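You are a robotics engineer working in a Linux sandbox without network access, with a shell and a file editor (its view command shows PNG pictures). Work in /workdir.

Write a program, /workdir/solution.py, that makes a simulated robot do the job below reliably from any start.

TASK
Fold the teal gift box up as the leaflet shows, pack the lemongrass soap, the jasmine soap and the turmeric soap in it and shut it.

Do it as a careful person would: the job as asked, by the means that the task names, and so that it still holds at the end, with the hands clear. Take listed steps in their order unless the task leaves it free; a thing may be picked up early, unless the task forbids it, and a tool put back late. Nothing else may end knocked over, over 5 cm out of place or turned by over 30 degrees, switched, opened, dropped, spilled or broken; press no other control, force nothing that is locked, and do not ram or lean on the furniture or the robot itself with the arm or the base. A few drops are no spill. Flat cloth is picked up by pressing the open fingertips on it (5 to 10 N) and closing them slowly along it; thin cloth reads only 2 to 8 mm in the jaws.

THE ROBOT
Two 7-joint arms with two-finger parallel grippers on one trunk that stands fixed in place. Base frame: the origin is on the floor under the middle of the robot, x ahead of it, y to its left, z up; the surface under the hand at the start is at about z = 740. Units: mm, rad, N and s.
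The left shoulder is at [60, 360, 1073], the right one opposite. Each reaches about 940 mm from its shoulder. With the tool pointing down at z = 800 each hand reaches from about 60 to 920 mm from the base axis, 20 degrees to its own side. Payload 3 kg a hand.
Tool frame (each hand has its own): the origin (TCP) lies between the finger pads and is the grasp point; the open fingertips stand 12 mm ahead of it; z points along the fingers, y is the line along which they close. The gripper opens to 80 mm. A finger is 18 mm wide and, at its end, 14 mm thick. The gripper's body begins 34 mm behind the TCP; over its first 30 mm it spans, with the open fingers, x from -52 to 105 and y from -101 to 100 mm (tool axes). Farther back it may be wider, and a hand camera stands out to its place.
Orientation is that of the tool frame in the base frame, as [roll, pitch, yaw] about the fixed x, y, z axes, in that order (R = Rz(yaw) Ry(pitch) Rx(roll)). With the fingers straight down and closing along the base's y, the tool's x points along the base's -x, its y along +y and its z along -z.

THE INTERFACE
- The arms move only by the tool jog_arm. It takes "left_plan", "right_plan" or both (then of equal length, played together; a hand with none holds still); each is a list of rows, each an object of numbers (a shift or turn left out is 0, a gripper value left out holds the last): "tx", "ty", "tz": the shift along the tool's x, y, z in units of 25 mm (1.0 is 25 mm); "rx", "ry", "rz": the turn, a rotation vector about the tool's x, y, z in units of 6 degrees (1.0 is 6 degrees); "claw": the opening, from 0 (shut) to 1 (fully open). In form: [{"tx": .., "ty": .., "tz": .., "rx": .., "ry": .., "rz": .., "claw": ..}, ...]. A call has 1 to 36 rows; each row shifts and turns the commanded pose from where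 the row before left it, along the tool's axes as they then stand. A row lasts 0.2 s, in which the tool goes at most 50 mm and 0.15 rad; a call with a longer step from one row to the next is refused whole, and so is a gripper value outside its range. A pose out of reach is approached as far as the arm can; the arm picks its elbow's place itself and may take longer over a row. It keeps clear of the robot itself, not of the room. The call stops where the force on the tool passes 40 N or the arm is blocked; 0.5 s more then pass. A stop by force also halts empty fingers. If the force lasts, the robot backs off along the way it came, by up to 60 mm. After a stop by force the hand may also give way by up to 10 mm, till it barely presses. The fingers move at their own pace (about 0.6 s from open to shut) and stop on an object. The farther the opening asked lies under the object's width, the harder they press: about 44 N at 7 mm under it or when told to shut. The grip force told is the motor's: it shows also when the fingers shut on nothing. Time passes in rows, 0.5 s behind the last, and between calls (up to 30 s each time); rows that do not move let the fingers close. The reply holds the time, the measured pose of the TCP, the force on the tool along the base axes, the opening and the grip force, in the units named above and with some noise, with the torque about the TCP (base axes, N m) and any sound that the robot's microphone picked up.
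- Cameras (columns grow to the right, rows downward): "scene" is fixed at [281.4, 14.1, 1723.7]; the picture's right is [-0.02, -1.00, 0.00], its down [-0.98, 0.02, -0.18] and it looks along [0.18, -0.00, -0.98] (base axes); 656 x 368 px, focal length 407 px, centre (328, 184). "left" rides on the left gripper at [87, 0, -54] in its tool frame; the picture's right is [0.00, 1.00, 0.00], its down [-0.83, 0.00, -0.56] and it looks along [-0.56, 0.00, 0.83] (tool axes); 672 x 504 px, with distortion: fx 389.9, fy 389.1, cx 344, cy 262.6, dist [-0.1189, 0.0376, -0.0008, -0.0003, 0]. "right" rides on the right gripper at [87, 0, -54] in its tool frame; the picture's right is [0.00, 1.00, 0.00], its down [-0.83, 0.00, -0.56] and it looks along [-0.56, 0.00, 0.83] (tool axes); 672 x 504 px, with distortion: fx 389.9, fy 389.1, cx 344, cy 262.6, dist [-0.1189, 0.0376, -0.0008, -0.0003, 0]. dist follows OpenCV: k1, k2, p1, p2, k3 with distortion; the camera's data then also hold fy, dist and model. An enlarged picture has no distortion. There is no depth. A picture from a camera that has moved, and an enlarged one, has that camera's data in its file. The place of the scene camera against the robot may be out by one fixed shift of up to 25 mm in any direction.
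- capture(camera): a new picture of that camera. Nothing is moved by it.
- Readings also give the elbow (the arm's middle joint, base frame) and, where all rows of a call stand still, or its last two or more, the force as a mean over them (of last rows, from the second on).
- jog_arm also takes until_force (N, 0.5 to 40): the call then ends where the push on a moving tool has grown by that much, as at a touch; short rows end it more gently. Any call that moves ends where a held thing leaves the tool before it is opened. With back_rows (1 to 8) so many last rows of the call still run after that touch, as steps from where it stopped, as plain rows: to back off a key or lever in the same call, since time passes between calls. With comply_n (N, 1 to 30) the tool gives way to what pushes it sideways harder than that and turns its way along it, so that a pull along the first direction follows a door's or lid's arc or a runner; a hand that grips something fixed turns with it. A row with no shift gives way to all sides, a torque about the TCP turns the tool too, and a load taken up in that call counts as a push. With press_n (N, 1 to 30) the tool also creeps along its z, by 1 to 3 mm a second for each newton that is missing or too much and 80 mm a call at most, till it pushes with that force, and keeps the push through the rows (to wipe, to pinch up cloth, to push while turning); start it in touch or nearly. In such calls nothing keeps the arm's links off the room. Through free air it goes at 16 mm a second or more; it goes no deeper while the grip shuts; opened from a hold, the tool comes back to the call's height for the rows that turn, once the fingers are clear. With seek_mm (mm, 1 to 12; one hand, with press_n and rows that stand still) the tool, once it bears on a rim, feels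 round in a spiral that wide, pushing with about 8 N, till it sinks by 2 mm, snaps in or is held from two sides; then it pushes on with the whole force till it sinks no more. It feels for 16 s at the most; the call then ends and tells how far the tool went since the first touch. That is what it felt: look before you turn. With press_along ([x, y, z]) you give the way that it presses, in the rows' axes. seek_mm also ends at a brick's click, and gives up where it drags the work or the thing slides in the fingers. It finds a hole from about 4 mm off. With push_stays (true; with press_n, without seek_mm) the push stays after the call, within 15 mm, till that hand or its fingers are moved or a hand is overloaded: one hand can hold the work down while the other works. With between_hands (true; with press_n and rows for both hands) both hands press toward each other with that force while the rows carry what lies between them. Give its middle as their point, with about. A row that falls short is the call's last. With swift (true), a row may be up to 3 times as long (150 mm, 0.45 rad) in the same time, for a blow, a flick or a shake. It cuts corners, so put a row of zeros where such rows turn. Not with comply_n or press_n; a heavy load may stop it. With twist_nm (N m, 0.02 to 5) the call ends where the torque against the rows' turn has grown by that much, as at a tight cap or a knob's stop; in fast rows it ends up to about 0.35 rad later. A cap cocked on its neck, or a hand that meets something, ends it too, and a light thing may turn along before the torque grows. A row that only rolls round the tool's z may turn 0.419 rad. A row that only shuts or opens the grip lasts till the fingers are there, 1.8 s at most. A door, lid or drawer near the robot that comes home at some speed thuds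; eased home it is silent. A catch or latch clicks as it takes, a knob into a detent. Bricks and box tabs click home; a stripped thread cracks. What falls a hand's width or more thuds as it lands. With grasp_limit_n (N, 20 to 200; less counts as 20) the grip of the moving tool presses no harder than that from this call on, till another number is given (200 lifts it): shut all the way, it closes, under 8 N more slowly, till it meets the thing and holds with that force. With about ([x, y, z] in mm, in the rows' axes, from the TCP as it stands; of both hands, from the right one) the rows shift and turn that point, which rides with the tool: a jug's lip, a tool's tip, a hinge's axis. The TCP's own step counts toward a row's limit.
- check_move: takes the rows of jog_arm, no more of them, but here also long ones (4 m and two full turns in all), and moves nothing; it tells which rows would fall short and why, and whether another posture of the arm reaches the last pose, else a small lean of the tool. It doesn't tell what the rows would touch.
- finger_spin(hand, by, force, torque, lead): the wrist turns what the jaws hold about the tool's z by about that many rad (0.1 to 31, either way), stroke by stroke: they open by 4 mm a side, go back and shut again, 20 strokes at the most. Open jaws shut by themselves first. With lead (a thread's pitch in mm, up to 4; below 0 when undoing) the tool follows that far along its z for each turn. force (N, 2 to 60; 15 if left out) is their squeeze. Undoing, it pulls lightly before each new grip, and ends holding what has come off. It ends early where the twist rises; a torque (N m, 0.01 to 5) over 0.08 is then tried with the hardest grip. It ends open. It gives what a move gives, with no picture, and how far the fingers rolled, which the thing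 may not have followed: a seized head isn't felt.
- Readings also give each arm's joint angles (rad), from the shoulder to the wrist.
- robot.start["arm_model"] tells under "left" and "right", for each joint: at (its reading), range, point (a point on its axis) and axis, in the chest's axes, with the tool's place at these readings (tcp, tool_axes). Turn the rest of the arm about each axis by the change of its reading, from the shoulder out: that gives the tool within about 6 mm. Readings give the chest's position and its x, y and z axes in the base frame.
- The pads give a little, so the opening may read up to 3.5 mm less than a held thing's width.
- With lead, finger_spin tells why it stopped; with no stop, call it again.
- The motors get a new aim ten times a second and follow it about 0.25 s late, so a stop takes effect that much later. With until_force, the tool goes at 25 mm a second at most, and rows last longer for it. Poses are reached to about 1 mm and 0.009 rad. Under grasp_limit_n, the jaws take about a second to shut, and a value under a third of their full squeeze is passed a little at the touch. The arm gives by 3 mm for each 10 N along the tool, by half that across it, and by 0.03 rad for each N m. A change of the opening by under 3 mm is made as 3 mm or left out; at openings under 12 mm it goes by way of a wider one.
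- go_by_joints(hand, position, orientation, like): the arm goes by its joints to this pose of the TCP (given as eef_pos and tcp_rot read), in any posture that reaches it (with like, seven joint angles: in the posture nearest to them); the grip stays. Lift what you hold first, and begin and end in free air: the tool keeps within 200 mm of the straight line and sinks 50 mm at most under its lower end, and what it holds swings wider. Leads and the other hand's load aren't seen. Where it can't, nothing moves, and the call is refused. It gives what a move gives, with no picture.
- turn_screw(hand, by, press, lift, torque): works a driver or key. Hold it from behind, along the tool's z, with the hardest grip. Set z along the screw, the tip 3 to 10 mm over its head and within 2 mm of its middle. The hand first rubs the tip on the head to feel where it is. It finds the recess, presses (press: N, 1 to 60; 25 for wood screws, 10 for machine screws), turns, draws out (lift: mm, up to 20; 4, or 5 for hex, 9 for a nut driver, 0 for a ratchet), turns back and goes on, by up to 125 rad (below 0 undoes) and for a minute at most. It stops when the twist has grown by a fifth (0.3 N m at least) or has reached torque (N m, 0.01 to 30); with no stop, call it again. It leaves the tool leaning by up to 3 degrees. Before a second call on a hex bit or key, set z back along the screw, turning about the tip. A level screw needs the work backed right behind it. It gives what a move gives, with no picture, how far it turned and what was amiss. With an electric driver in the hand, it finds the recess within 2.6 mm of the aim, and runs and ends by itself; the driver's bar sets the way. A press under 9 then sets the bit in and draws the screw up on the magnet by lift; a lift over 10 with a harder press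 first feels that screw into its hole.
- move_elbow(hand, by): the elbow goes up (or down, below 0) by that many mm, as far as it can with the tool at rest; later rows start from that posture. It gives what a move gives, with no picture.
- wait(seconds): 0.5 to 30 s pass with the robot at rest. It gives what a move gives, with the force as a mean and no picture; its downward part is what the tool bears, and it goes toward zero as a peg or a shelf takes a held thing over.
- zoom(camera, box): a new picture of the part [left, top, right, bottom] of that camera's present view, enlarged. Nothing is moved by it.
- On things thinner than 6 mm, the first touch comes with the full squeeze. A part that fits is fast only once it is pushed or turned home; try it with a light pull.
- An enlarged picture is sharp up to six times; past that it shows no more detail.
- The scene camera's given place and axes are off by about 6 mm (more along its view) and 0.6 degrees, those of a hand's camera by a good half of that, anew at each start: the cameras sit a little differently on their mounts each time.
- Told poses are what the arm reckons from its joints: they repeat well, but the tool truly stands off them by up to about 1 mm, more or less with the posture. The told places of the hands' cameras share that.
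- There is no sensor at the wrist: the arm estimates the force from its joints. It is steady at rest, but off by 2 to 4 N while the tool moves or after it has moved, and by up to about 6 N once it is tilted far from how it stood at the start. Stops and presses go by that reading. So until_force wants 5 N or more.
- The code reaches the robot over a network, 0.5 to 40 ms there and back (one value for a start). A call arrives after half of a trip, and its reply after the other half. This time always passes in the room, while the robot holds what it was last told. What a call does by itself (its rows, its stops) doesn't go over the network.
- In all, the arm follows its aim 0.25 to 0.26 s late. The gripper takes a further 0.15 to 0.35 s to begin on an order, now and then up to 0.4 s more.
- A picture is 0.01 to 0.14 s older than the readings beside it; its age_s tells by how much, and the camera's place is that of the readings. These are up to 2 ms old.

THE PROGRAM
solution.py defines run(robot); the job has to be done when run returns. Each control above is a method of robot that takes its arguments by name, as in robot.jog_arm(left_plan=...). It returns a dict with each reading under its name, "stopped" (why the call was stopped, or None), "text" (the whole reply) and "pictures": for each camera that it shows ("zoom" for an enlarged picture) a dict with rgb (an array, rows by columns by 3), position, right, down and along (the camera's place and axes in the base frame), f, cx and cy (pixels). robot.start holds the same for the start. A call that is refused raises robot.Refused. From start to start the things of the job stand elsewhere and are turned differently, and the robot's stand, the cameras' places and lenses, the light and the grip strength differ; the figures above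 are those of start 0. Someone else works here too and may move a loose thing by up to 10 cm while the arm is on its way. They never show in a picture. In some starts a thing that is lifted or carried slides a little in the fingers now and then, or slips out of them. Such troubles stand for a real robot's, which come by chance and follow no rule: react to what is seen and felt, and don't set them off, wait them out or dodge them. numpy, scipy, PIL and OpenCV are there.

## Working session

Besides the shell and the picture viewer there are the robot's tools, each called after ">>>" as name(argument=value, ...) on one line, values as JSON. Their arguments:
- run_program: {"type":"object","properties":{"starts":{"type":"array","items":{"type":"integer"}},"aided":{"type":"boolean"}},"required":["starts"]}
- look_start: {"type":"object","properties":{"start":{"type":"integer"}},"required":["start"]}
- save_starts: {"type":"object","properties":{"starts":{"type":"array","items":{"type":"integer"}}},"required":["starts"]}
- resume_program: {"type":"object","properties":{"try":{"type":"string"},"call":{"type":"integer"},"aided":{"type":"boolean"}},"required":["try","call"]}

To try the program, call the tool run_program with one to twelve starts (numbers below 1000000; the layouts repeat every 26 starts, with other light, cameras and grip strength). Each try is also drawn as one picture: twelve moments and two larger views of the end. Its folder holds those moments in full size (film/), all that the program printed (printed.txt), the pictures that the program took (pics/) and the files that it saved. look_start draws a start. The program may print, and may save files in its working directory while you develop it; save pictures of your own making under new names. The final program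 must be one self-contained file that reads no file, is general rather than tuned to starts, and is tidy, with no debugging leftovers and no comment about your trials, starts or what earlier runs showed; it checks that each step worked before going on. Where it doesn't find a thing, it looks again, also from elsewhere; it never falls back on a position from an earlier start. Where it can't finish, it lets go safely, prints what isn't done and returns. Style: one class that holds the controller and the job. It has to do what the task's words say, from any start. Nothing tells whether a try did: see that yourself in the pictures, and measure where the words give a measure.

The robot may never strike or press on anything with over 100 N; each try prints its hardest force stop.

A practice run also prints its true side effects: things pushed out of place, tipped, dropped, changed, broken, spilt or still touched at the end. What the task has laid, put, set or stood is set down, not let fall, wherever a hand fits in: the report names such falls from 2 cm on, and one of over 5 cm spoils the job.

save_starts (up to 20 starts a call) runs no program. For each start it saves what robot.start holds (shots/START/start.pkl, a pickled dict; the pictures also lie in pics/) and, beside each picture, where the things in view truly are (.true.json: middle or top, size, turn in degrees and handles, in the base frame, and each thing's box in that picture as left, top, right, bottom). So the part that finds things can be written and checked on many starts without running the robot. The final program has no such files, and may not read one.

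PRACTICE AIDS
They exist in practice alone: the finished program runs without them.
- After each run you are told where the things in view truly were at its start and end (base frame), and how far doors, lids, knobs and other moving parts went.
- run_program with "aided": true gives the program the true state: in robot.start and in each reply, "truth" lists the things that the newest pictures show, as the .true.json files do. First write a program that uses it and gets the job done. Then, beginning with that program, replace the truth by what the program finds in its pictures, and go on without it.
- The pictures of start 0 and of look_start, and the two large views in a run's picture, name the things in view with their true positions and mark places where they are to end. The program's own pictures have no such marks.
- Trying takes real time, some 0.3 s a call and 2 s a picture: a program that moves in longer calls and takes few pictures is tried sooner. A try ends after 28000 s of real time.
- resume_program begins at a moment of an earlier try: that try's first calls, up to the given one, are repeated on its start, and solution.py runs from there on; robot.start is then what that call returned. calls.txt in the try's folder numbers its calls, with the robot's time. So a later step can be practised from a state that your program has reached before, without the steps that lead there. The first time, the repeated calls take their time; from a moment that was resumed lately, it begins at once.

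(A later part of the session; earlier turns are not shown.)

>>> run_program(starts=[114,115,116,118,120,121], aided=true)

```text
start 114: the program ran to its end; ended at 1323 s after 594 calls; force stops 0; side effects: none; picture: runs/080_start114/film.png
truly, at the start (base frame, mm): teal gift box middle [419.0, -248.0, 741.0], turned 10.0 degrees; lemongrass soap middle [326.0, 214.0, 752.0], turned -136.0 degrees; teal gift box inside top [419.0, -247.0, 743.0], turned 10.0 degrees; jasmine soap middle [622.0, 115.0, 752.0], turned 132.0 degrees; turmeric soap middle [404.0, -482.0, 752.0], turned 111.0 degrees; teal gift box front wall middle [434.0, -328.0, 741.0], turned to -0.0 degrees (shut 90.0, open 0.0); teal gift box wall top middle [438.0, -351.0, 741.0], turned to -0.0 degrees (shut 90.0, open 0.0); teal gift box inner wall middle [442.0, -373.0, 741.0], turned to 0.0 degrees (shut 90.0, open 0.0); teal gift box right front ear middle [548.0, -308.0, 741.0], turned to 0.0 degrees (shut 90.0, open 0.0); teal gift box right side middle [533.0, -227.0, 741.0], turned to 0.0 degrees (shut 90.0, open 0.0); teal gift box left front ear middle [320.0, -350.0, 741.0], turned to 0.0 degrees (shut 90.0, open 0.0); teal gift box right lid wing middle [495.0, -72.0, 741.0], turned to 0.0 degrees (shut 90.0, open 0.0); teal gift box back wall middle [404.0, -168.0, 741.0], turned to -0.0 degrees (shut 90.0, open 0.0); teal gift box left side middle [305.0, -269.0, 741.0], turned to 0.0 degrees (shut 90.0, open 0.0); teal gift box right back ear middle [519.0, -148.0, 741.0], turned to 0.0 degrees (shut 90.0, open 0.0); teal gift box lid flap middle [378.0, -23.0, 741.0], turned to 0.0 degrees (shut 90.0, open 0.0)
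truly, at the end (base frame, mm): teal gift box middle [354.0, 3.0, 741.0], turned -94.0 degrees; teal gift box inside top [355.0, 3.0, 743.0], turned -94.0 degrees; teal gift box left lid wing middle [365.0, 94.0, 764.0], turned to 92.7 degrees (shut 90.0, open 0.0); teal gift box right lid wing middle [353.0, -89.0, 764.0], turned to 90.2 degrees (shut 90.0, open 0.0); teal gift box left side middle [360.0, 99.0, 761.0], turned to 89.9 degrees (shut 90.0, open 0.0); teal gift box right side middle [347.0, -93.0, 761.0], turned to 90.0 degrees (shut 90.0, open 0.0); teal gift box lid middle [361.0, 3.0, 779.0], turned to 94.9 degrees (shut 90.0, open 0.0); teal gift box wall top middle [295.0, 7.0, 781.0], turned to 88.0 degrees (shut 90.0, open 0.0); teal gift box back wall middle [416.0, -1.0, 761.0], turned to 86.9 degrees (shut 90.0, open 0.0); teal gift box lid flap middle [304.0, 6.0, 762.0], turned to 84.4 degrees (shut 90.0, open 0.0); teal gift box inner wall middle [299.0, 7.0, 762.0], turned to 91.0 degrees (shut 90.0, open 0.0); teal gift box front wall middle [292.0, 7.0, 761.0], turned to 89.2 degrees (shut 90.0, open 0.0); leaflet middle [798.0, -140.0, 873.0], turned -89.0 degrees
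truly, parts that move: teal gift box front wall turns from 90 (shut) to 0 (open) degrees: -0 at the start, -0 to 90.3 on the way, 89.2 at the end; teal gift box wall top turns from 90 (shut) to 0 (open) degrees: -0 at the start, -0 to 98.2 on the way, 88 at the end; teal gift box inner wall turns from 90 (shut) to 0 (open) degrees: 0 at the start, -1.2 to 109.2 on the way, 91 at the end; teal gift box right front ear turns from 90 (shut) to 0 (open) degrees: 0 at the start, -44.1 to 145.3 on the way, 89.5 at the end; teal gift box right side turns from 90 (shut) to 0 (open) degrees: 0 at the start, 0 to 150.3 on the way, 90 at the end; teal gift box left front ear turns from 90 (shut) to 0 (open) degrees: 0 at the start, -41.7 to 145.5 on the way, 89.5 at the end; teal gift box right lid wing turns from 90 (shut) to 0 (open) degrees: 0 at the start, 0 to 159.6 on the way, 90.2 at the end; teal gift box back wall turns from 90 (shut) to 0 (open) degrees: -0 at the start, -0.1 to 90.7 on the way, 86.9 at the end
Trying again: a soap has slipped or met something
The box is folded, packed and shut.
594 calls FW89 WT88 IW91 RFE90 RS90 LFE90 RW90 BW87 LS90 RBE89 FL84 LID95 LBE89 LW93

start 115: the program ran to its end; ended at 1249 s after 560 calls; force stops 0; side effects: none; picture: runs/080_start115/film.png
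truly, at the start (base frame, mm): teal gift box middle [360.0, -174.0, 741.0], turned -103.0 degrees; lemongrass soap middle [522.0, 87.0, 752.0], turned -58.0 degrees; teal gift box inside top [361.0, -174.0, 743.0], turned -103.0 degrees; jasmine soap middle [415.0, 214.0, 752.0], turned 18.0 degrees; turmeric soap middle [339.0, -400.0, 752.0], turned -8.0 degrees; teal gift box right lid wing middle [493.0, -312.0, 741.0], turned to 0.0 degrees (shut 90.0, open 0.0); teal gift box lid flap middle [583.0, -224.0, 741.0], turned to 0.0 degrees (shut 90.0, open 0.0); teal gift box left back ear middle [464.0, -78.0, 741.0], turned to 0.0 degrees (shut 90.0, open 0.0); teal gift box right back ear middle [413.0, -304.0, 741.0], turned to 0.0 degrees (shut 90.0, open 0.0); teal gift box lid middle [513.0, -208.0, 741.0], turned to -0.0 degrees (shut 90.0, open 0.0); teal gift box left lid wing middle [539.0, -105.0, 741.0], turned to 0.0 degrees (shut 90.0, open 0.0); teal gift box left side middle [385.0, -60.0, 741.0], turned to 0.0 degrees (shut 90.0, open 0.0); teal gift box back wall middle [439.0, -191.0, 741.0], turned to -0.0 degrees (shut 90.0, open 0.0); teal gift box right side middle [334.0, -287.0, 741.0], turned to 0.0 degrees (shut 90.0, open 0.0); teal gift box left front ear middle [305.0, -43.0, 741.0], turned to 0.0 degrees (shut 90.0, open 0.0); leaflet middle [822.0, -171.0, 873.0], turned -92.0 degrees
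truly, at the end (base frame, mm): teal gift box middle [376.0, 4.0, 741.0], turned -96.0 degrees; teal gift box inside top [377.0, 4.0, 743.0], turned -96.0 degrees; teal gift box left lid wing middle [390.0, 94.0, 765.0], turned to 94.4 degrees (shut 90.0, open 0.0); teal gift box left side middle [386.0, 100.0, 761.0], turned to 89.3 degrees (shut 90.0, open 0.0); teal gift box right lid wing middle [370.0, -88.0, 764.0], turned to 90.1 degrees (shut 90.0, open 0.0); teal gift box right back ear middle [426.0, -76.0, 761.0], turned to 89.3 degrees (shut 90.0, open 0.0); teal gift box right side middle [365.0, -92.0, 761.0], turned to 89.3 degrees (shut 90.0, open 0.0); teal gift box lid middle [382.0, 3.0, 779.0], turned to 94.3 degrees (shut 90.0, open 0.0); teal gift box wall top middle [317.0, 11.0, 781.0], turned to 85.4 degrees (shut 90.0, open 0.0); teal gift box back wall middle [438.0, -3.0, 761.0], turned to 87.4 degrees (shut 90.0, open 0.0); teal gift box lid flap middle [325.0, 10.0, 762.0], turned to 85.2 degrees (shut 90.0, open 0.0); teal gift box inner wall middle [321.0, 10.0, 762.0], turned to 93.6 degrees (shut 90.0, open 0.0); teal gift box front wall middle [314.0, 11.0, 761.0], turned to 89.2 degrees (shut 90.0, open 0.0); leaflet middle [822.0, -171.0, 873.0], turned -92.0 degrees
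truly, parts that move: teal gift box right lid wing turns from 90 (shut) to 0 (open) degrees: 0 at the start, 0 to 160.5 on the way, 90.1 at the end; teal gift box lid flap turns from 90 (shut) to 0 (open) degrees: 0 at the start, 0 to 111.1 on the way, 85.2 at the end; teal gift box left back ear turns from 90 (shut) to 0 (open) degrees: 0 at the start, -36.8 to 145.1 on the way, 90.2 at the end; teal gift box right back ear turns from 90 (shut) to 0 (open) degrees: 0 at the start, -39 to 146 on the way, 89.3 at the end; teal gift box lid turns from 90 (shut) to 0 (open) degrees: -0 at the start, -1.5 to 94.3 on the way, 94.3 at the end; teal gift box left lid wing turns from 90 (shut) to 0 (open) degrees: 0 at the start, 0 to 160.9 on the way, 94.4 at the end; teal gift box left side turns from 90 (shut) to 0 (open) degrees: 0 at the start, 0 to 148.5 on the way, 89.3 at the end; teal gift box back wall turns from 90 (shut) to 0 (open) degrees: -0 at the start, -0.2 to 90.6 on the way, 87.4 at the end
While arranging things: a soap has slipped or met something
The box is folded, packed and shut.
560 calls RW90 FL85 LBE90 RBE89 LID94 LW94 LS89 BW87 RS89 LFE90 FW89 WT85 IW94 RFE90

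start 116: the program ran to its end; ended at 1126 s after 502 calls; force stops 0; side effects: none; picture: runs/080_start116/film.png
truly, at the start (base frame, mm): teal gift box middle [514.0, -57.0, 741.0], turned -76.0 degrees; lemongrass soap middle [485.0, 247.0, 752.0], turned -11.0 degrees; teal gift box inside top [515.0, -57.0, 743.0], turned -76.0 degrees; jasmine soap middle [645.0, 323.0, 752.0], turned -120.0 degrees; turmeric soap middle [412.0, -336.0, 752.0], turned -154.0 degrees; teal gift box right back ear middle [619.0, -151.0, 741.0], turned to 0.0 degrees (shut 90.0, open 0.0); teal gift box left side middle [486.0, 55.0, 741.0], turned to 0.0 degrees (shut 90.0, open 0.0); teal gift box right side middle [541.0, -170.0, 741.0], turned to 0.0 degrees (shut 90.0, open 0.0); teal gift box left back ear middle [565.0, 74.0, 741.0], turned to 0.0 degrees (shut 90.0, open 0.0); teal gift box left front ear middle [406.0, 36.0, 741.0], turned to 0.0 degrees (shut 90.0, open 0.0); teal gift box right lid wing middle [694.0, -123.0, 741.0], turned to 0.0 degrees (shut 90.0, open 0.0); teal gift box right front ear middle [461.0, -189.0, 741.0], turned to 0.0 degrees (shut 90.0, open 0.0); teal gift box left lid wing middle [644.0, 83.0, 741.0], turned to 0.0 degrees (shut 90.0, open 0.0); leaflet middle [868.0, -93.0, 873.0], turned -80.0 degrees; teal gift box back wall middle [593.0, -38.0, 741.0], turned to -0.0 degrees (shut 90.0, open 0.0); teal gift box lid middle [667.0, -21.0, 741.0], turned to -0.0 degrees (shut 90.0, open 0.0)
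truly, at the end (base frame, mm): teal gift box middle [391.0, 4.0, 741.0], turned -95.0 degrees; teal gift box inside top [393.0, 3.0, 743.0], turned -95.0 degrees; teal gift box left lid wing middle [405.0, 94.0, 766.0], turned to 93.8 degrees (shut 90.0, open 0.0); teal gift box left side middle [401.0, 100.0, 761.0], turned to 89.1 degrees (shut 90.0, open 0.0); teal gift box right lid wing middle [388.0, -89.0, 766.0], turned to 90.0 degrees (shut 90.0, open 0.0); teal gift box right side middle [382.0, -93.0, 761.0], turned to 89.1 degrees (shut 90.0, open 0.0); teal gift box right back ear middle [443.0, -76.0, 761.0], turned to 89.3 degrees (shut 90.0, open 0.0); teal gift box lid middle [399.0, 3.0, 780.0], turned to 93.9 degrees (shut 90.0, open 0.0); teal gift box wall top middle [333.0, 9.0, 781.0], turned to 86.8 degrees (shut 90.0, open 0.0); teal gift box back wall middle [454.0, -2.0, 761.0], turned to 86.8 degrees (shut 90.0, open 0.0); teal gift box lid flap middle [341.0, 8.0, 764.0], turned to 85.4 degrees (shut 90.0, open 0.0); teal gift box inner wall middle [337.0, 9.0, 762.0], turned to 92.1 degrees (shut 90.0, open 0.0); teal gift box front wall middle [330.0, 9.0, 761.0], turned to 89.2 degrees (shut 90.0, open 0.0)
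truly, parts that move: teal gift box right back ear turns from 90 (shut) to 0 (open) degrees: 0 at the start, -29 to 146.3 on the way, 89.3 at the end; teal gift box left side turns from 90 (shut) to 0 (open) degrees: 0 at the start, 0 to 148.1 on the way, 89.1 at the end; teal gift box right side turns from 90 (shut) to 0 (open) degrees: 0 at the start, 0 to 146.6 on the way, 89.1 at the end; teal gift box left back ear turns from 90 (shut) to 0 (open) degrees: 0 at the start, -35.1 to 146.1 on the way, 89.3 at the end; teal gift box left front ear turns from 90 (shut) to 0 (open) degrees: 0 at the start, -35.2 to 145.2 on the way, 89.5 at the end; teal gift box right lid wing turns from 90 (shut) to 0 (open) degrees: 0 at the start, 0 to 160.1 on the way, 90 at the end; teal gift box right front ear turns from 90 (shut) to 0 (open) degrees: 0 at the start, -29 to 145.4 on the way, 89.5 at the end; teal gift box left lid wing turns from 90 (shut) to 0 (open) degrees: 0 at the start, 0 to 159.7 on the way, 93.8 at the end
The box is folded, packed and shut.
502 calls RBE89 LS89 RS89 LBE89 LFE90 RW90 RFE90 LW94 BW87 LID94 FW89 WT87 FL85 IW92

start 118: the program ran to its end; ended at 1124 s after 507 calls; force stops 0; side effects: none; picture: runs/080_start118/film.png
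truly, at the start (base frame, mm): teal gift box middle [411.0, 28.0, 741.0], turned -81.0 degrees; lemongrass soap middle [305.0, 237.0, 752.0], turned -168.0 degrees; teal gift box inside top [412.0, 28.0, 743.0], turned -81.0 degrees; jasmine soap middle [425.0, 207.0, 752.0], turned -81.0 degrees; turmeric soap middle [452.0, -254.0, 752.0], turned -45.0 degrees; teal gift box right lid wing middle [585.0, -52.0, 741.0], turned to 0.0 degrees (shut 90.0, open 0.0); teal gift box right back ear middle [508.0, -74.0, 741.0], turned to 0.0 degrees (shut 90.0, open 0.0); teal gift box right side middle [429.0, -87.0, 741.0], turned to 0.0 degrees (shut 90.0, open 0.0); teal gift box lid middle [566.0, 53.0, 741.0], turned to -0.0 degrees (shut 90.0, open 0.0); teal gift box lid flap middle [637.0, 64.0, 741.0], turned to 0.0 degrees (shut 90.0, open 0.0); teal gift box back wall middle [491.0, 41.0, 741.0], turned to -0.0 degrees (shut 90.0, open 0.0); leaflet middle [765.0, 110.0, 873.0], turned -77.0 degrees; teal gift box left lid wing middle [552.0, 158.0, 741.0], turned to 0.0 degrees (shut 90.0, open 0.0); teal gift box right front ear middle [347.0, -99.0, 741.0], turned to 0.0 degrees (shut 90.0, open 0.0); teal gift box left back ear middle [472.0, 155.0, 741.0], turned to 0.0 degrees (shut 90.0, open 0.0); teal gift box front wall middle [330.0, 16.0, 741.0], turned to -0.0 degrees (shut 90.0, open 0.0)
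truly, at the end (base frame, mm): teal gift box middle [348.0, 0.0, 741.0], turned -93.0 degrees; teal gift box inside top [350.0, 0.0, 743.0], turned -93.0 degrees; teal gift box left lid wing middle [359.0, 91.0, 765.0], turned to 93.1 degrees (shut 90.0, open 0.0); teal gift box right lid wing middle [348.0, -92.0, 765.0], turned to 90.4 degrees (shut 90.0, open 0.0); teal gift box left side middle [354.0, 97.0, 761.0], turned to 89.4 degrees (shut 90.0, open 0.0); teal gift box right side middle [343.0, -97.0, 761.0], turned to 89.4 degrees (shut 90.0, open 0.0); teal gift box left back ear middle [411.0, 71.0, 761.0], turned to 89.4 degrees (shut 90.0, open 0.0); teal gift box lid middle [356.0, 0.0, 779.0], turned to 94.8 degrees (shut 90.0, open 0.0); teal gift box back wall middle [411.0, -4.0, 761.0], turned to 86.9 degrees (shut 90.0, open 0.0); teal gift box wall top middle [290.0, 3.0, 781.0], turned to 86.4 degrees (shut 90.0, open 0.0); teal gift box lid flap middle [298.0, 3.0, 762.0], turned to 84.6 degrees (shut 90.0, open 0.0); teal gift box inner wall middle [294.0, 3.0, 762.0], turned to 92.6 degrees (shut 90.0, open 0.0); teal gift box front wall middle [287.0, 4.0, 761.0], turned to 89.2 degrees (shut 90.0, open 0.0); leaflet middle [765.0, 110.0, 873.0], turned -77.0 degrees
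truly, parts that move: teal gift box right lid wing turns from 90 (shut) to 0 (open) degrees: 0 at the start, 0 to 160.8 on the way, 90.4 at the end; teal gift box right back ear turns from 90 (shut) to 0 (open) degrees: 0 at the start, -33.6 to 145.4 on the way, 89.4 at the end; teal gift box right side turns from 90 (shut) to 0 (open) degrees: 0 at the start, 0 to 147.7 on the way, 89.4 at the end; teal gift box lid turns from 90 (shut) to 0 (open) degrees: -0 at the start, -0.7 to 94.8 on the way, 94.8 at the end; teal gift box lid flap turns from 90 (shut) to 0 (open) degrees: 0 at the start, 0 to 107.1 on the way, 84.6 at the end; teal gift box back wall turns from 90 (shut) to 0 (open) degrees: -0 at the start, -0.1 to 90.7 on the way, 86.9 at the end; teal gift box left lid wing turns from 90 (shut) to 0 (open) degrees: 0 at the start, 0 to 158.4 on the way, 93.1 at the end; teal gift box right front ear turns from 90 (shut) to 0 (open) degrees: 0 at the start, -33.6 to 145.3 on the way, 89.5 at the end
The box is folded, packed and shut.
507 calls RW90 RBE89 RS89 LID95 FL85 BW87 LW93 RFE90 LBE89 FW89 LS89 WT86 LFE90 IW93

start 120: the program ran to its end; ended at 1285 s after 596 calls; force stops 1, the hardest at 40 N; side effects: none; picture: runs/080_start120/film.png
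truly, at the start (base frame, mm): teal gift box middle [435.0, -24.0, 741.0], turned -58.0 degrees; lemongrass soap middle [508.0, 238.0, 752.0], turned -82.0 degrees; teal gift box inside top [436.0, -24.0, 743.0], turned -58.0 degrees; jasmine soap middle [671.0, 235.0, 752.0], turned -135.0 degrees; turmeric soap middle [566.0, -230.0, 752.0], turned -28.0 degrees; teal gift box right side middle [496.0, -123.0, 741.0], turned to 0.0 degrees (shut 90.0, open 0.0); teal gift box right front ear middle [425.0, -166.0, 741.0], turned to 0.0 degrees (shut 90.0, open 0.0); teal gift box right back ear middle [564.0, -81.0, 741.0], turned to 0.0 degrees (shut 90.0, open 0.0); teal gift box front wall middle [365.0, -67.0, 741.0], turned to -0.0 degrees (shut 90.0, open 0.0); teal gift box right lid wing middle [626.0, -31.0, 741.0], turned to 0.0 degrees (shut 90.0, open 0.0); teal gift box back wall middle [504.0, 18.0, 741.0], turned to -0.0 degrees (shut 90.0, open 0.0); teal gift box wall top middle [346.0, -79.0, 741.0], turned to -0.0 degrees (shut 90.0, open 0.0); teal gift box left lid wing middle [515.0, 150.0, 741.0], turned to 0.0 degrees (shut 90.0, open 0.0); teal gift box inner wall middle [327.0, -91.0, 741.0], turned to 0.0 degrees (shut 90.0, open 0.0); teal gift box lid flap middle [630.0, 95.0, 741.0], turned to 0.0 degrees (shut 90.0, open 0.0); teal gift box lid middle [569.0, 58.0, 741.0], turned to -0.0 degrees (shut 90.0, open 0.0)
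truly, at the end (base frame, mm): teal gift box middle [447.0, 2.0, 741.0], turned -95.0 degrees; teal gift box inside top [448.0, 2.0, 743.0], turned -95.0 degrees; teal gift box left lid wing middle [460.0, 93.0, 765.0], turned to 92.9 degrees (shut 90.0, open 0.0); teal gift box right lid wing middle [443.0, -90.0, 765.0], turned to 90.1 degrees (shut 90.0, open 0.0); teal gift box left side middle [455.0, 99.0, 761.0], turned to 89.3 degrees (shut 90.0, open 0.0); teal gift box right side middle [438.0, -94.0, 761.0], turned to 89.3 degrees (shut 90.0, open 0.0); teal gift box right back ear middle [498.0, -77.0, 761.0], turned to 89.4 degrees (shut 90.0, open 0.0); teal gift box lid middle [454.0, 2.0, 779.0], turned to 94.6 degrees (shut 90.0, open 0.0); teal gift box back wall middle [509.0, -3.0, 761.0], turned to 86.9 degrees (shut 90.0, open 0.0); teal gift box wall top middle [388.0, 8.0, 781.0], turned to 84.2 degrees (shut 90.0, open 0.0); teal gift box lid flap middle [396.0, 7.0, 762.0], turned to 84.8 degrees (shut 90.0, open 0.0); teal gift box inner wall middle [392.0, 7.0, 762.0], turned to 94.7 degrees (shut 90.0, open 0.0); teal gift box front wall middle [385.0, 8.0, 761.0], turned to 89.2 degrees (shut 90.0, open 0.0); leaflet middle [891.0, -106.0, 873.0], turned -91.0 degrees
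truly, parts that move: teal gift box right side turns from 90 (shut) to 0 (open) degrees: 0 at the start, 0 to 146.7 on the way, 89.3 at the end; teal gift box right front ear turns from 90 (shut) to 0 (open) degrees: 0 at the start, -29.1 to 145.2 on the way, 89.5 at the end; teal gift box right back ear turns from 90 (shut) to 0 (open) degrees: 0 at the start, -29 to 145.9 on the way, 89.4 at the end; teal gift box front wall turns from 90 (shut) to 0 (open) degrees: -0 at the start, -0 to 90.6 on the way, 89.2 at the end; teal gift box right lid wing turns from 90 (shut) to 0 (open) degrees: 0 at the start, 0 to 158.3 on the way, 90.1 at the end; teal gift box back wall turns from 90 (shut) to 0 (open) degrees: -0 at the start, -0 to 90.6 on the way, 86.9 at the end; teal gift box wall top turns from 90 (shut) to 0 (open) degrees: -0 at the start, -0 to 98.3 on the way, 84.2 at the end; teal gift box left lid wing turns from 90 (shut) to 0 (open) degrees: 0 at the start, 0 to 158.2 on the way, 92.9 at the end
Trying again: stopped in row 9 (right hand): the force on the tool passed its limit at 40 N (the readings are from after the stop); the commanded pose is now the measured one
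Trying again: a soap has slipped or met something
Trying again: the turmeric soap is gone
Trying again: the turmeric soap is gone
The box is folded, packed and shut.
596 calls RS89 RFE90 RBE89 FW89 RW90 BW87 WT84 LW93 IW95 FL85 LID95 LBE89 LS89 LFE90

start 121: the program ran to its end; ended at 1012 s after 451 calls; force stops 0; side effects: none; picture: runs/080_start121/film.png
truly, at the start (base frame, mm): teal gift box middle [421.0, -1.0, 741.0], turned -78.0 degrees; lemongrass soap middle [464.0, 238.0, 752.0], turned -31.0 degrees; teal gift box inside top [423.0, -1.0, 743.0], turned -78.0 degrees; jasmine soap middle [617.0, 192.0, 752.0], turned -131.0 degrees; turmeric soap middle [590.0, -236.0, 752.0], turned 65.0 degrees; teal gift box left lid wing middle [556.0, 136.0, 741.0], turned to 0.0 degrees (shut 90.0, open 0.0); teal gift box left back ear middle [476.0, 129.0, 741.0], turned to 0.0 degrees (shut 90.0, open 0.0); teal gift box lid middle [575.0, 31.0, 741.0], turned to -0.0 degrees (shut 90.0, open 0.0); teal gift box left side middle [397.0, 112.0, 741.0], turned to 0.0 degrees (shut 90.0, open 0.0); teal gift box lid flap middle [645.0, 46.0, 741.0], turned to 0.0 degrees (shut 90.0, open 0.0); teal gift box back wall middle [501.0, 15.0, 741.0], turned to -0.0 degrees (shut 90.0, open 0.0); teal gift box right back ear middle [524.0, -98.0, 741.0], turned to 0.0 degrees (shut 90.0, open 0.0); teal gift box right lid wing middle [600.0, -72.0, 741.0], turned to 0.0 degrees (shut 90.0, open 0.0); teal gift box right side middle [446.0, -115.0, 741.0], turned to 0.0 degrees (shut 90.0, open 0.0); teal gift box left front ear middle [317.0, 95.0, 741.0], turned to 0.0 degrees (shut 90.0, open 0.0); teal gift box right front ear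 middle [365.0, -132.0, 741.0], turned to 0.0 degrees (shut 90.0, open 0.0)
truly, at the end (base frame, mm): teal gift box middle [437.0, 3.0, 741.0], turned -94.0 degrees; teal gift box inside top [438.0, 3.0, 743.0], turned -94.0 degrees; teal gift box left lid wing middle [448.0, 94.0, 764.0], turned to 92.9 degrees (shut 90.0, open 0.0); teal gift box right lid wing middle [435.0, -89.0, 764.0], turned to 90.0 degrees (shut 90.0, open 0.0); teal gift box left side middle [444.0, 100.0, 761.0], turned to 89.4 degrees (shut 90.0, open 0.0); teal gift box right side middle [429.0, -93.0, 761.0], turned to 89.4 degrees (shut 90.0, open 0.0); teal gift box lid middle [444.0, 3.0, 779.0], turned to 95.0 degrees (shut 90.0, open 0.0); teal gift box back wall middle [499.0, -1.0, 761.0], turned to 86.9 degrees (shut 90.0, open 0.0); teal gift box wall top middle [378.0, 8.0, 781.0], turned to 86.5 degrees (shut 90.0, open 0.0); teal gift box lid flap middle [386.0, 7.0, 761.0], turned to 84.3 degrees (shut 90.0, open 0.0); teal gift box inner wall middle [382.0, 7.0, 762.0], turned to 92.5 degrees (shut 90.0, open 0.0); teal gift box front wall middle [375.0, 8.0, 761.0], turned to 89.2 degrees (shut 90.0, open 0.0); leaflet middle [890.0, 41.0, 873.0], turned -83.0 degrees
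truly, parts that move: teal gift box left lid wing turns from 90 (shut) to 0 (open) degrees: 0 at the start, 0 to 158.5 on the way, 92.9 at the end; teal gift box left back ear turns from 90 (shut) to 0 (open) degrees: 0 at the start, -37.4 to 145.8 on the way, 89.4 at the end; teal gift box lid turns from 90 (shut) to 0 (open) degrees: -0 at the start, -0 to 95 on the way, 95 at the end; teal gift box left side turns from 90 (shut) to 0 (open) degrees: 0 at the start, 0 to 148.6 on the way, 89.4 at the end; teal gift box lid flap turns from 90 (shut) to 0 (open) degrees: 0 at the start, 0 to 107.5 on the way, 84.3 at the end; teal gift box back wall turns from 90 (shut) to 0 (open) degrees: -0 at the start, -0.2 to 90.6 on the way, 86.9 at the end; teal gift box right back ear turns from 90 (shut) to 0 (open) degrees: 0 at the start, -31.4 to 146 on the way, 89.4 at the end; teal gift box right lid wing turns from 90 (shut) to 0 (open) degrees: 0 at the start, 0 to 159.4 on the way, 90 at the end
The box is folded, packed and shut.
451 calls LW93 LBE89 LID95 LS89 FL84 BW87 RBE89 RW90 RS89 LFE90 RFE90 FW89 WT86 IW92
```

```bash
cd /workdir; awk '/=== 15/,/=== 16/' runs/080_start120/log.txt | grep "soap \|LET GO\|carry\|grasp:7[89]\|grasp:80" | grep -v "rise\|stand_b\|set_elbow" | sed -e 's/<[^ ]*//' -e 's/ s[-0-9]*y[0-9]*//g' | cut -c1-130 | head -40; for r in runs/080_*; do echo "$r $(grep 'lift_edge:1002' $r/log.txt | sed -e 's/.*err\[[^]]*\]//' | cut -c1-24 | tr '\n' '|') $(grep -c 'read' $r/log.txt)"; done; grep -B3 "passed its limit" runs/080_start120/log.txt | cut -c1-200
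```

```text
=== 15 pack the turmeric soap (call 440)
446 1004s grasp:789 R[32.7 -125.9 270.0]a-28 F[-0 -0 -0] w80/0 err[0.0 0.2 -0.3] 
447 1006s approach:231 R[124.8 -228.1 130.5]a-28 F[-1 -1 -1] w80/0 err[0.0 0.2 -0.3] 
448 1007s approach:236 R[124.3 -228.2 100.4]a-28 F[-1 -1 -2] w80/0 err[0.0 0.2 -0.3] 
   soap turmeric [449] False 
450 1008s grasp:792 R[124.2 -228.6 170.9]a-28 F[-0 -1 -1] w80/0 err[0.0 0.2 -0.3] 
   soap turmeric [451] False 
   LET GO
   soap lemongrass [462, 463] True [450.6 -0.4 177.9] err[0.6 0.6 -0.1] z15
   soap jasmine [462, 463] True [451.0 51.0 178.0] err[-0.0 0.0 0.0] z15
   soap turmeric [462, 463] False 
   soap turmeric [468, 469, 471, 472] True [565.0 -230.6 63.2] err[-1.0 -0.6 1.2] z12
488 1082s grasp:789 R[32.6 -124.3 270.1]a-27 F[-3 -1 -1] w80/0 err[-0.3 0.3 -0.2] 
489 1083s approach:231 R[124.6 -229.1 130.1]a-27 F[-2 -0 -0] w80/0 err[-0.3 0.3 -0.2] 
490 1085s approach:236 R[124.3 -228.5 100.9]a-27 F[-2 -2 -0] w80/0 err[-0.3 0.3 -0.2] 
   soap turmeric [491] False 
492 1086s grasp:792 R[124.1 -229.3 169.8]a-27 F[0 -0 -2] w80/0 err[-0.3 0.3 -0.2] 
   soap turmeric [493] False 
   LET GO
   soap lemongrass [504, 505] True [450.6 -0.7 178.7] err[0.6 0.3 0.7] z15
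   soap jasmine [504, 505] True [450.9 50.7 -2.4] err[-0.1 -0.3 -0.4] z15
   soap turmeric [504, 505] False 
   soap turmeric [510, 511, 513, 514] True [565.6 -230.7 63.2] err[-0.4 -0.7 1.2] z12
530 1159s grasp:789 R[33.3 -125.2 269.9]a-27 F[-2 -1 -2] w80/0 err[-0.3 0.3 -0.3] 
531 1160s approach:231 R[125.3 -227.8 130.4]a-27 F[-1 0 1] w80/0 err[-0.3 0.3 -0.3] 
532 1162s approach:236 R[125.3 -227.6 100.3]a-27 F[0 -2 -0] w80/0 err[-0.3 0.3 -0.3] 
   soap turmeric [533] False 
534 1163s grasp:792 R[125.5 -228.3 170.1]a-27 F[-2 -1 -1] w80/0 err[-0.3 0.3 -0.3] 
   soap turmeric [535] True [565.9 -230.4 61.7] err[-0.1 -0.4 -0.3] z12
536 1166s grasp:803 R[125.7 -228.2 45.1]a-28 F[-2 -1 -0] w80/0 err[-0.3 0.3 -0.3] 
537 1168s grasp:804 R[125.5 -227.8 13.2]a-28 F[-1 -2 -1] w80/0 err[-0.3 0.3 -0.3] 
538 1170s grasp:805 R[125.4 -227.9 13.2]a-28 F[-0 -2 -1] w68/30 err[-0.3 0.3 -0.3] 
539 1173s carry:812 R[19.7 -170.6 61.6]a-91 F[-1 -2 -2] w68/29 err[-0.3 0.3 -0.3] 
541 1175s carry:812 R[3.0 -54.2 61.3]a-91 F[-1 -1 -3] w68/28 err[-1.0 0.8 -0.1] 
   soap lemongrass [554, 555] True [450.6 -0.6 -1.5] err[0.6 0.4 0.5] z15
   soap jasmine [554, 555] True [450.8 51.5 178.0] err[-0.2 0.5 0.0] z15
   soap turmeric [554, 555] True [448.1 -52.1 -0.2] err[1.1 0.9 0.8] z15
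runs/080_start114  LS33| RS34| FW7 WT8| LW30| RW29| FL29| 15
runs/080_start115  LS32| RS33| FW31 WT28 IW14| LW29| RW30| FL27| 15
runs/080_start116  LS32| RS32| FW33 WT24 IW14| LW26| RW31| FL29| 15
runs/080_start118  LS34| RS33| FW32 WT24 IW14| LW29| RW29| FL30| 15
runs/080_start120  LS32| RS32| FW32 WT26 IW14| LW29| RW28| FL29| 17
runs/080_start121  LS34| RS34| FW34 WT23 IW14| LW26| RW27| FL29| 15
121 261s approach:236<fold_ear:1048 L[-98.4 96.4 21.0]a-1 F[2 1 -1] w36/0 s54y498 err[-0.5 -0.9 -0.0] 
122 267s fold_ear:1049<crease:1153 L[-25.7 73.8 21.1]a145 F[1 3 -0] w2/28 s48y454 err[-0.5 -0.9 -0.0] LS90 LFE146
123 274s fold_ear:1050<crease:1153 L[-25.2 73.9 21.1]a145 F[2 2 -1] w2/29 s48y455 R[0.5 -64.7 3.9]a-91 F[1 -2 13] w50/0 s47y451 err[-0.5 -0.8 0.0] 
124 276s fold_ear:1051<crease:1153 L[-60.7 56.0 21.6]a86 F[2 -0 1] w30/0 s52y455 err[-0.2 -0.2 -0.0] LS88 LFE86 !! ['stopped in row 9 (right hand): the force on the tool passed its limit at 40 N (the 
```

```bash
cd /workdir && ls && wc -l src/job.py && cat /tmp/v1.py && cat tools/soaptest.py
```

```text
pics
py
runs
shots
solution.py
src
start0
tools
v
1334 src/job.py
import off,sys,numpy as np,cv2
run=sys.argv[1]; ns=list(map(int,sys.argv[2:]))
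j=off.make(int(run.split('start')[1]))
import pickle
rows=[]
for n in ns:
    rec=pickle.load(open(f'/workdir/runs/{run}/views/{n}.pkl','rb'))[3:]
    j.mount=rec[6]; j.place=rec[3]; j.angle=rec[4]
    v=off.load(j,run,[n])[0]
    rows.append(np.vstack([off.draw(j,v),off.kindimg(v['kind'])]))
cv2.imwrite('/tmp/v.png',np.hstack(rows))
"""re-run all logged find_soap calls"""
import off,sys,numpy as np,cv2,glob,pickle,os,re
import job as J
from multiprocessing import Pool
def one(run):
    j=off.make(int(run.split('start')[1])); out=[]; seen=set()
    sts=sorted(glob.glob(f'/workdir/runs/{run}/state*.pkl'))
    st=[pickle.load(open(s,'rb'))['job'] for s in sts]; st=[s for s in st if s['front_edge'] is not None]
    if not st: return []
    j.front_edge,j.far_edge=st[0]['front_edge'],st[0]['far_edge']
    for l in open(f'/workdir/runs/{run}/log.txt'):
        m=re.match(r'\s+soap (\w+) (\[.*?\])',l)
        if not m: continue
        name,ns=m.group(1),eval(m.group(2))
        if ns[0]>620 and run.startswith('064'): continue
        if len(sys.argv)>2 and ns[0]<int(sys.argv[2]): continue
        rec=pickle.load(open(f'/workdir/runs/{run}/views/{ns[-1]}.pkl','rb'))[3:]
        j.mount=rec[6]
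        V=off.load(j,run,ns); tp,ang,soap,place,angle,creased,mount,*_=V[-1]['rec']; j.place=place; j.angle=angle; j.creased=creased
        for nm in ([name] if len(ns)!=2 else [k for k in soap if k==name or soap[k]['centre'][2]>754]):
            t=soap.get(nm)
            if t is None: continue
            near=None if len(ns)>2 else np.array(t['centre'][:2])+(5,-5)
            j.on_edge[nm]=t['centre'][2]>760
            r=j.find_soap(V,nm,near); p=j.soaps.get(nm)
            out.append((run,ns,nm,r,np.r_[p[:2]-t['centre'][:2],J.wrap(p[2]-t['yaw']+90,180)] if r else np.full(3,99.),t['centre'][2]-740,getattr(j,'share',0),getattr(j,'on_edge',{}).get(nm),getattr(j,'ratio',0)))
    return out
runs=[r.split('/')[-2] for r in sorted(glob.glob(f'/workdir/runs/{sys.argv[1] if len(sys.argv)>1 else "*"}*/views'))]
with Pool(2) as p: R=sum(p.map(one,runs,1),[])
for lab,f in(('close',lambda r:len(r[1])==1 and r[5]<14),('over',lambda r:len(r[1])>2 and r[5]<14),('tray',lambda r:r[5]>=14),('standby',lambda r:len(r[1])==2 and r[5]<14)):
    A=np.abs(np.array([r[4] for r in R if f(r)]))
    if len(A): print(lab,len(A),'median',np.median(A,0).round(1),'p90',np.percentile(A,90,0).round(1),'share',np.percentile([r[6] for r in R if f(r) and r[3]],(0,10,50)).round(2),'ratio',np.percentile([r[8] for r in R if f(r) and r[3]],(50,90,100)).round(2))
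for r in R:
    if np.abs(r[4]).max()>3.5 or r[7]: print(*r[:4],r[4].round(1),r[5],round(r[6],2),r[7],round(r[8],2))
```

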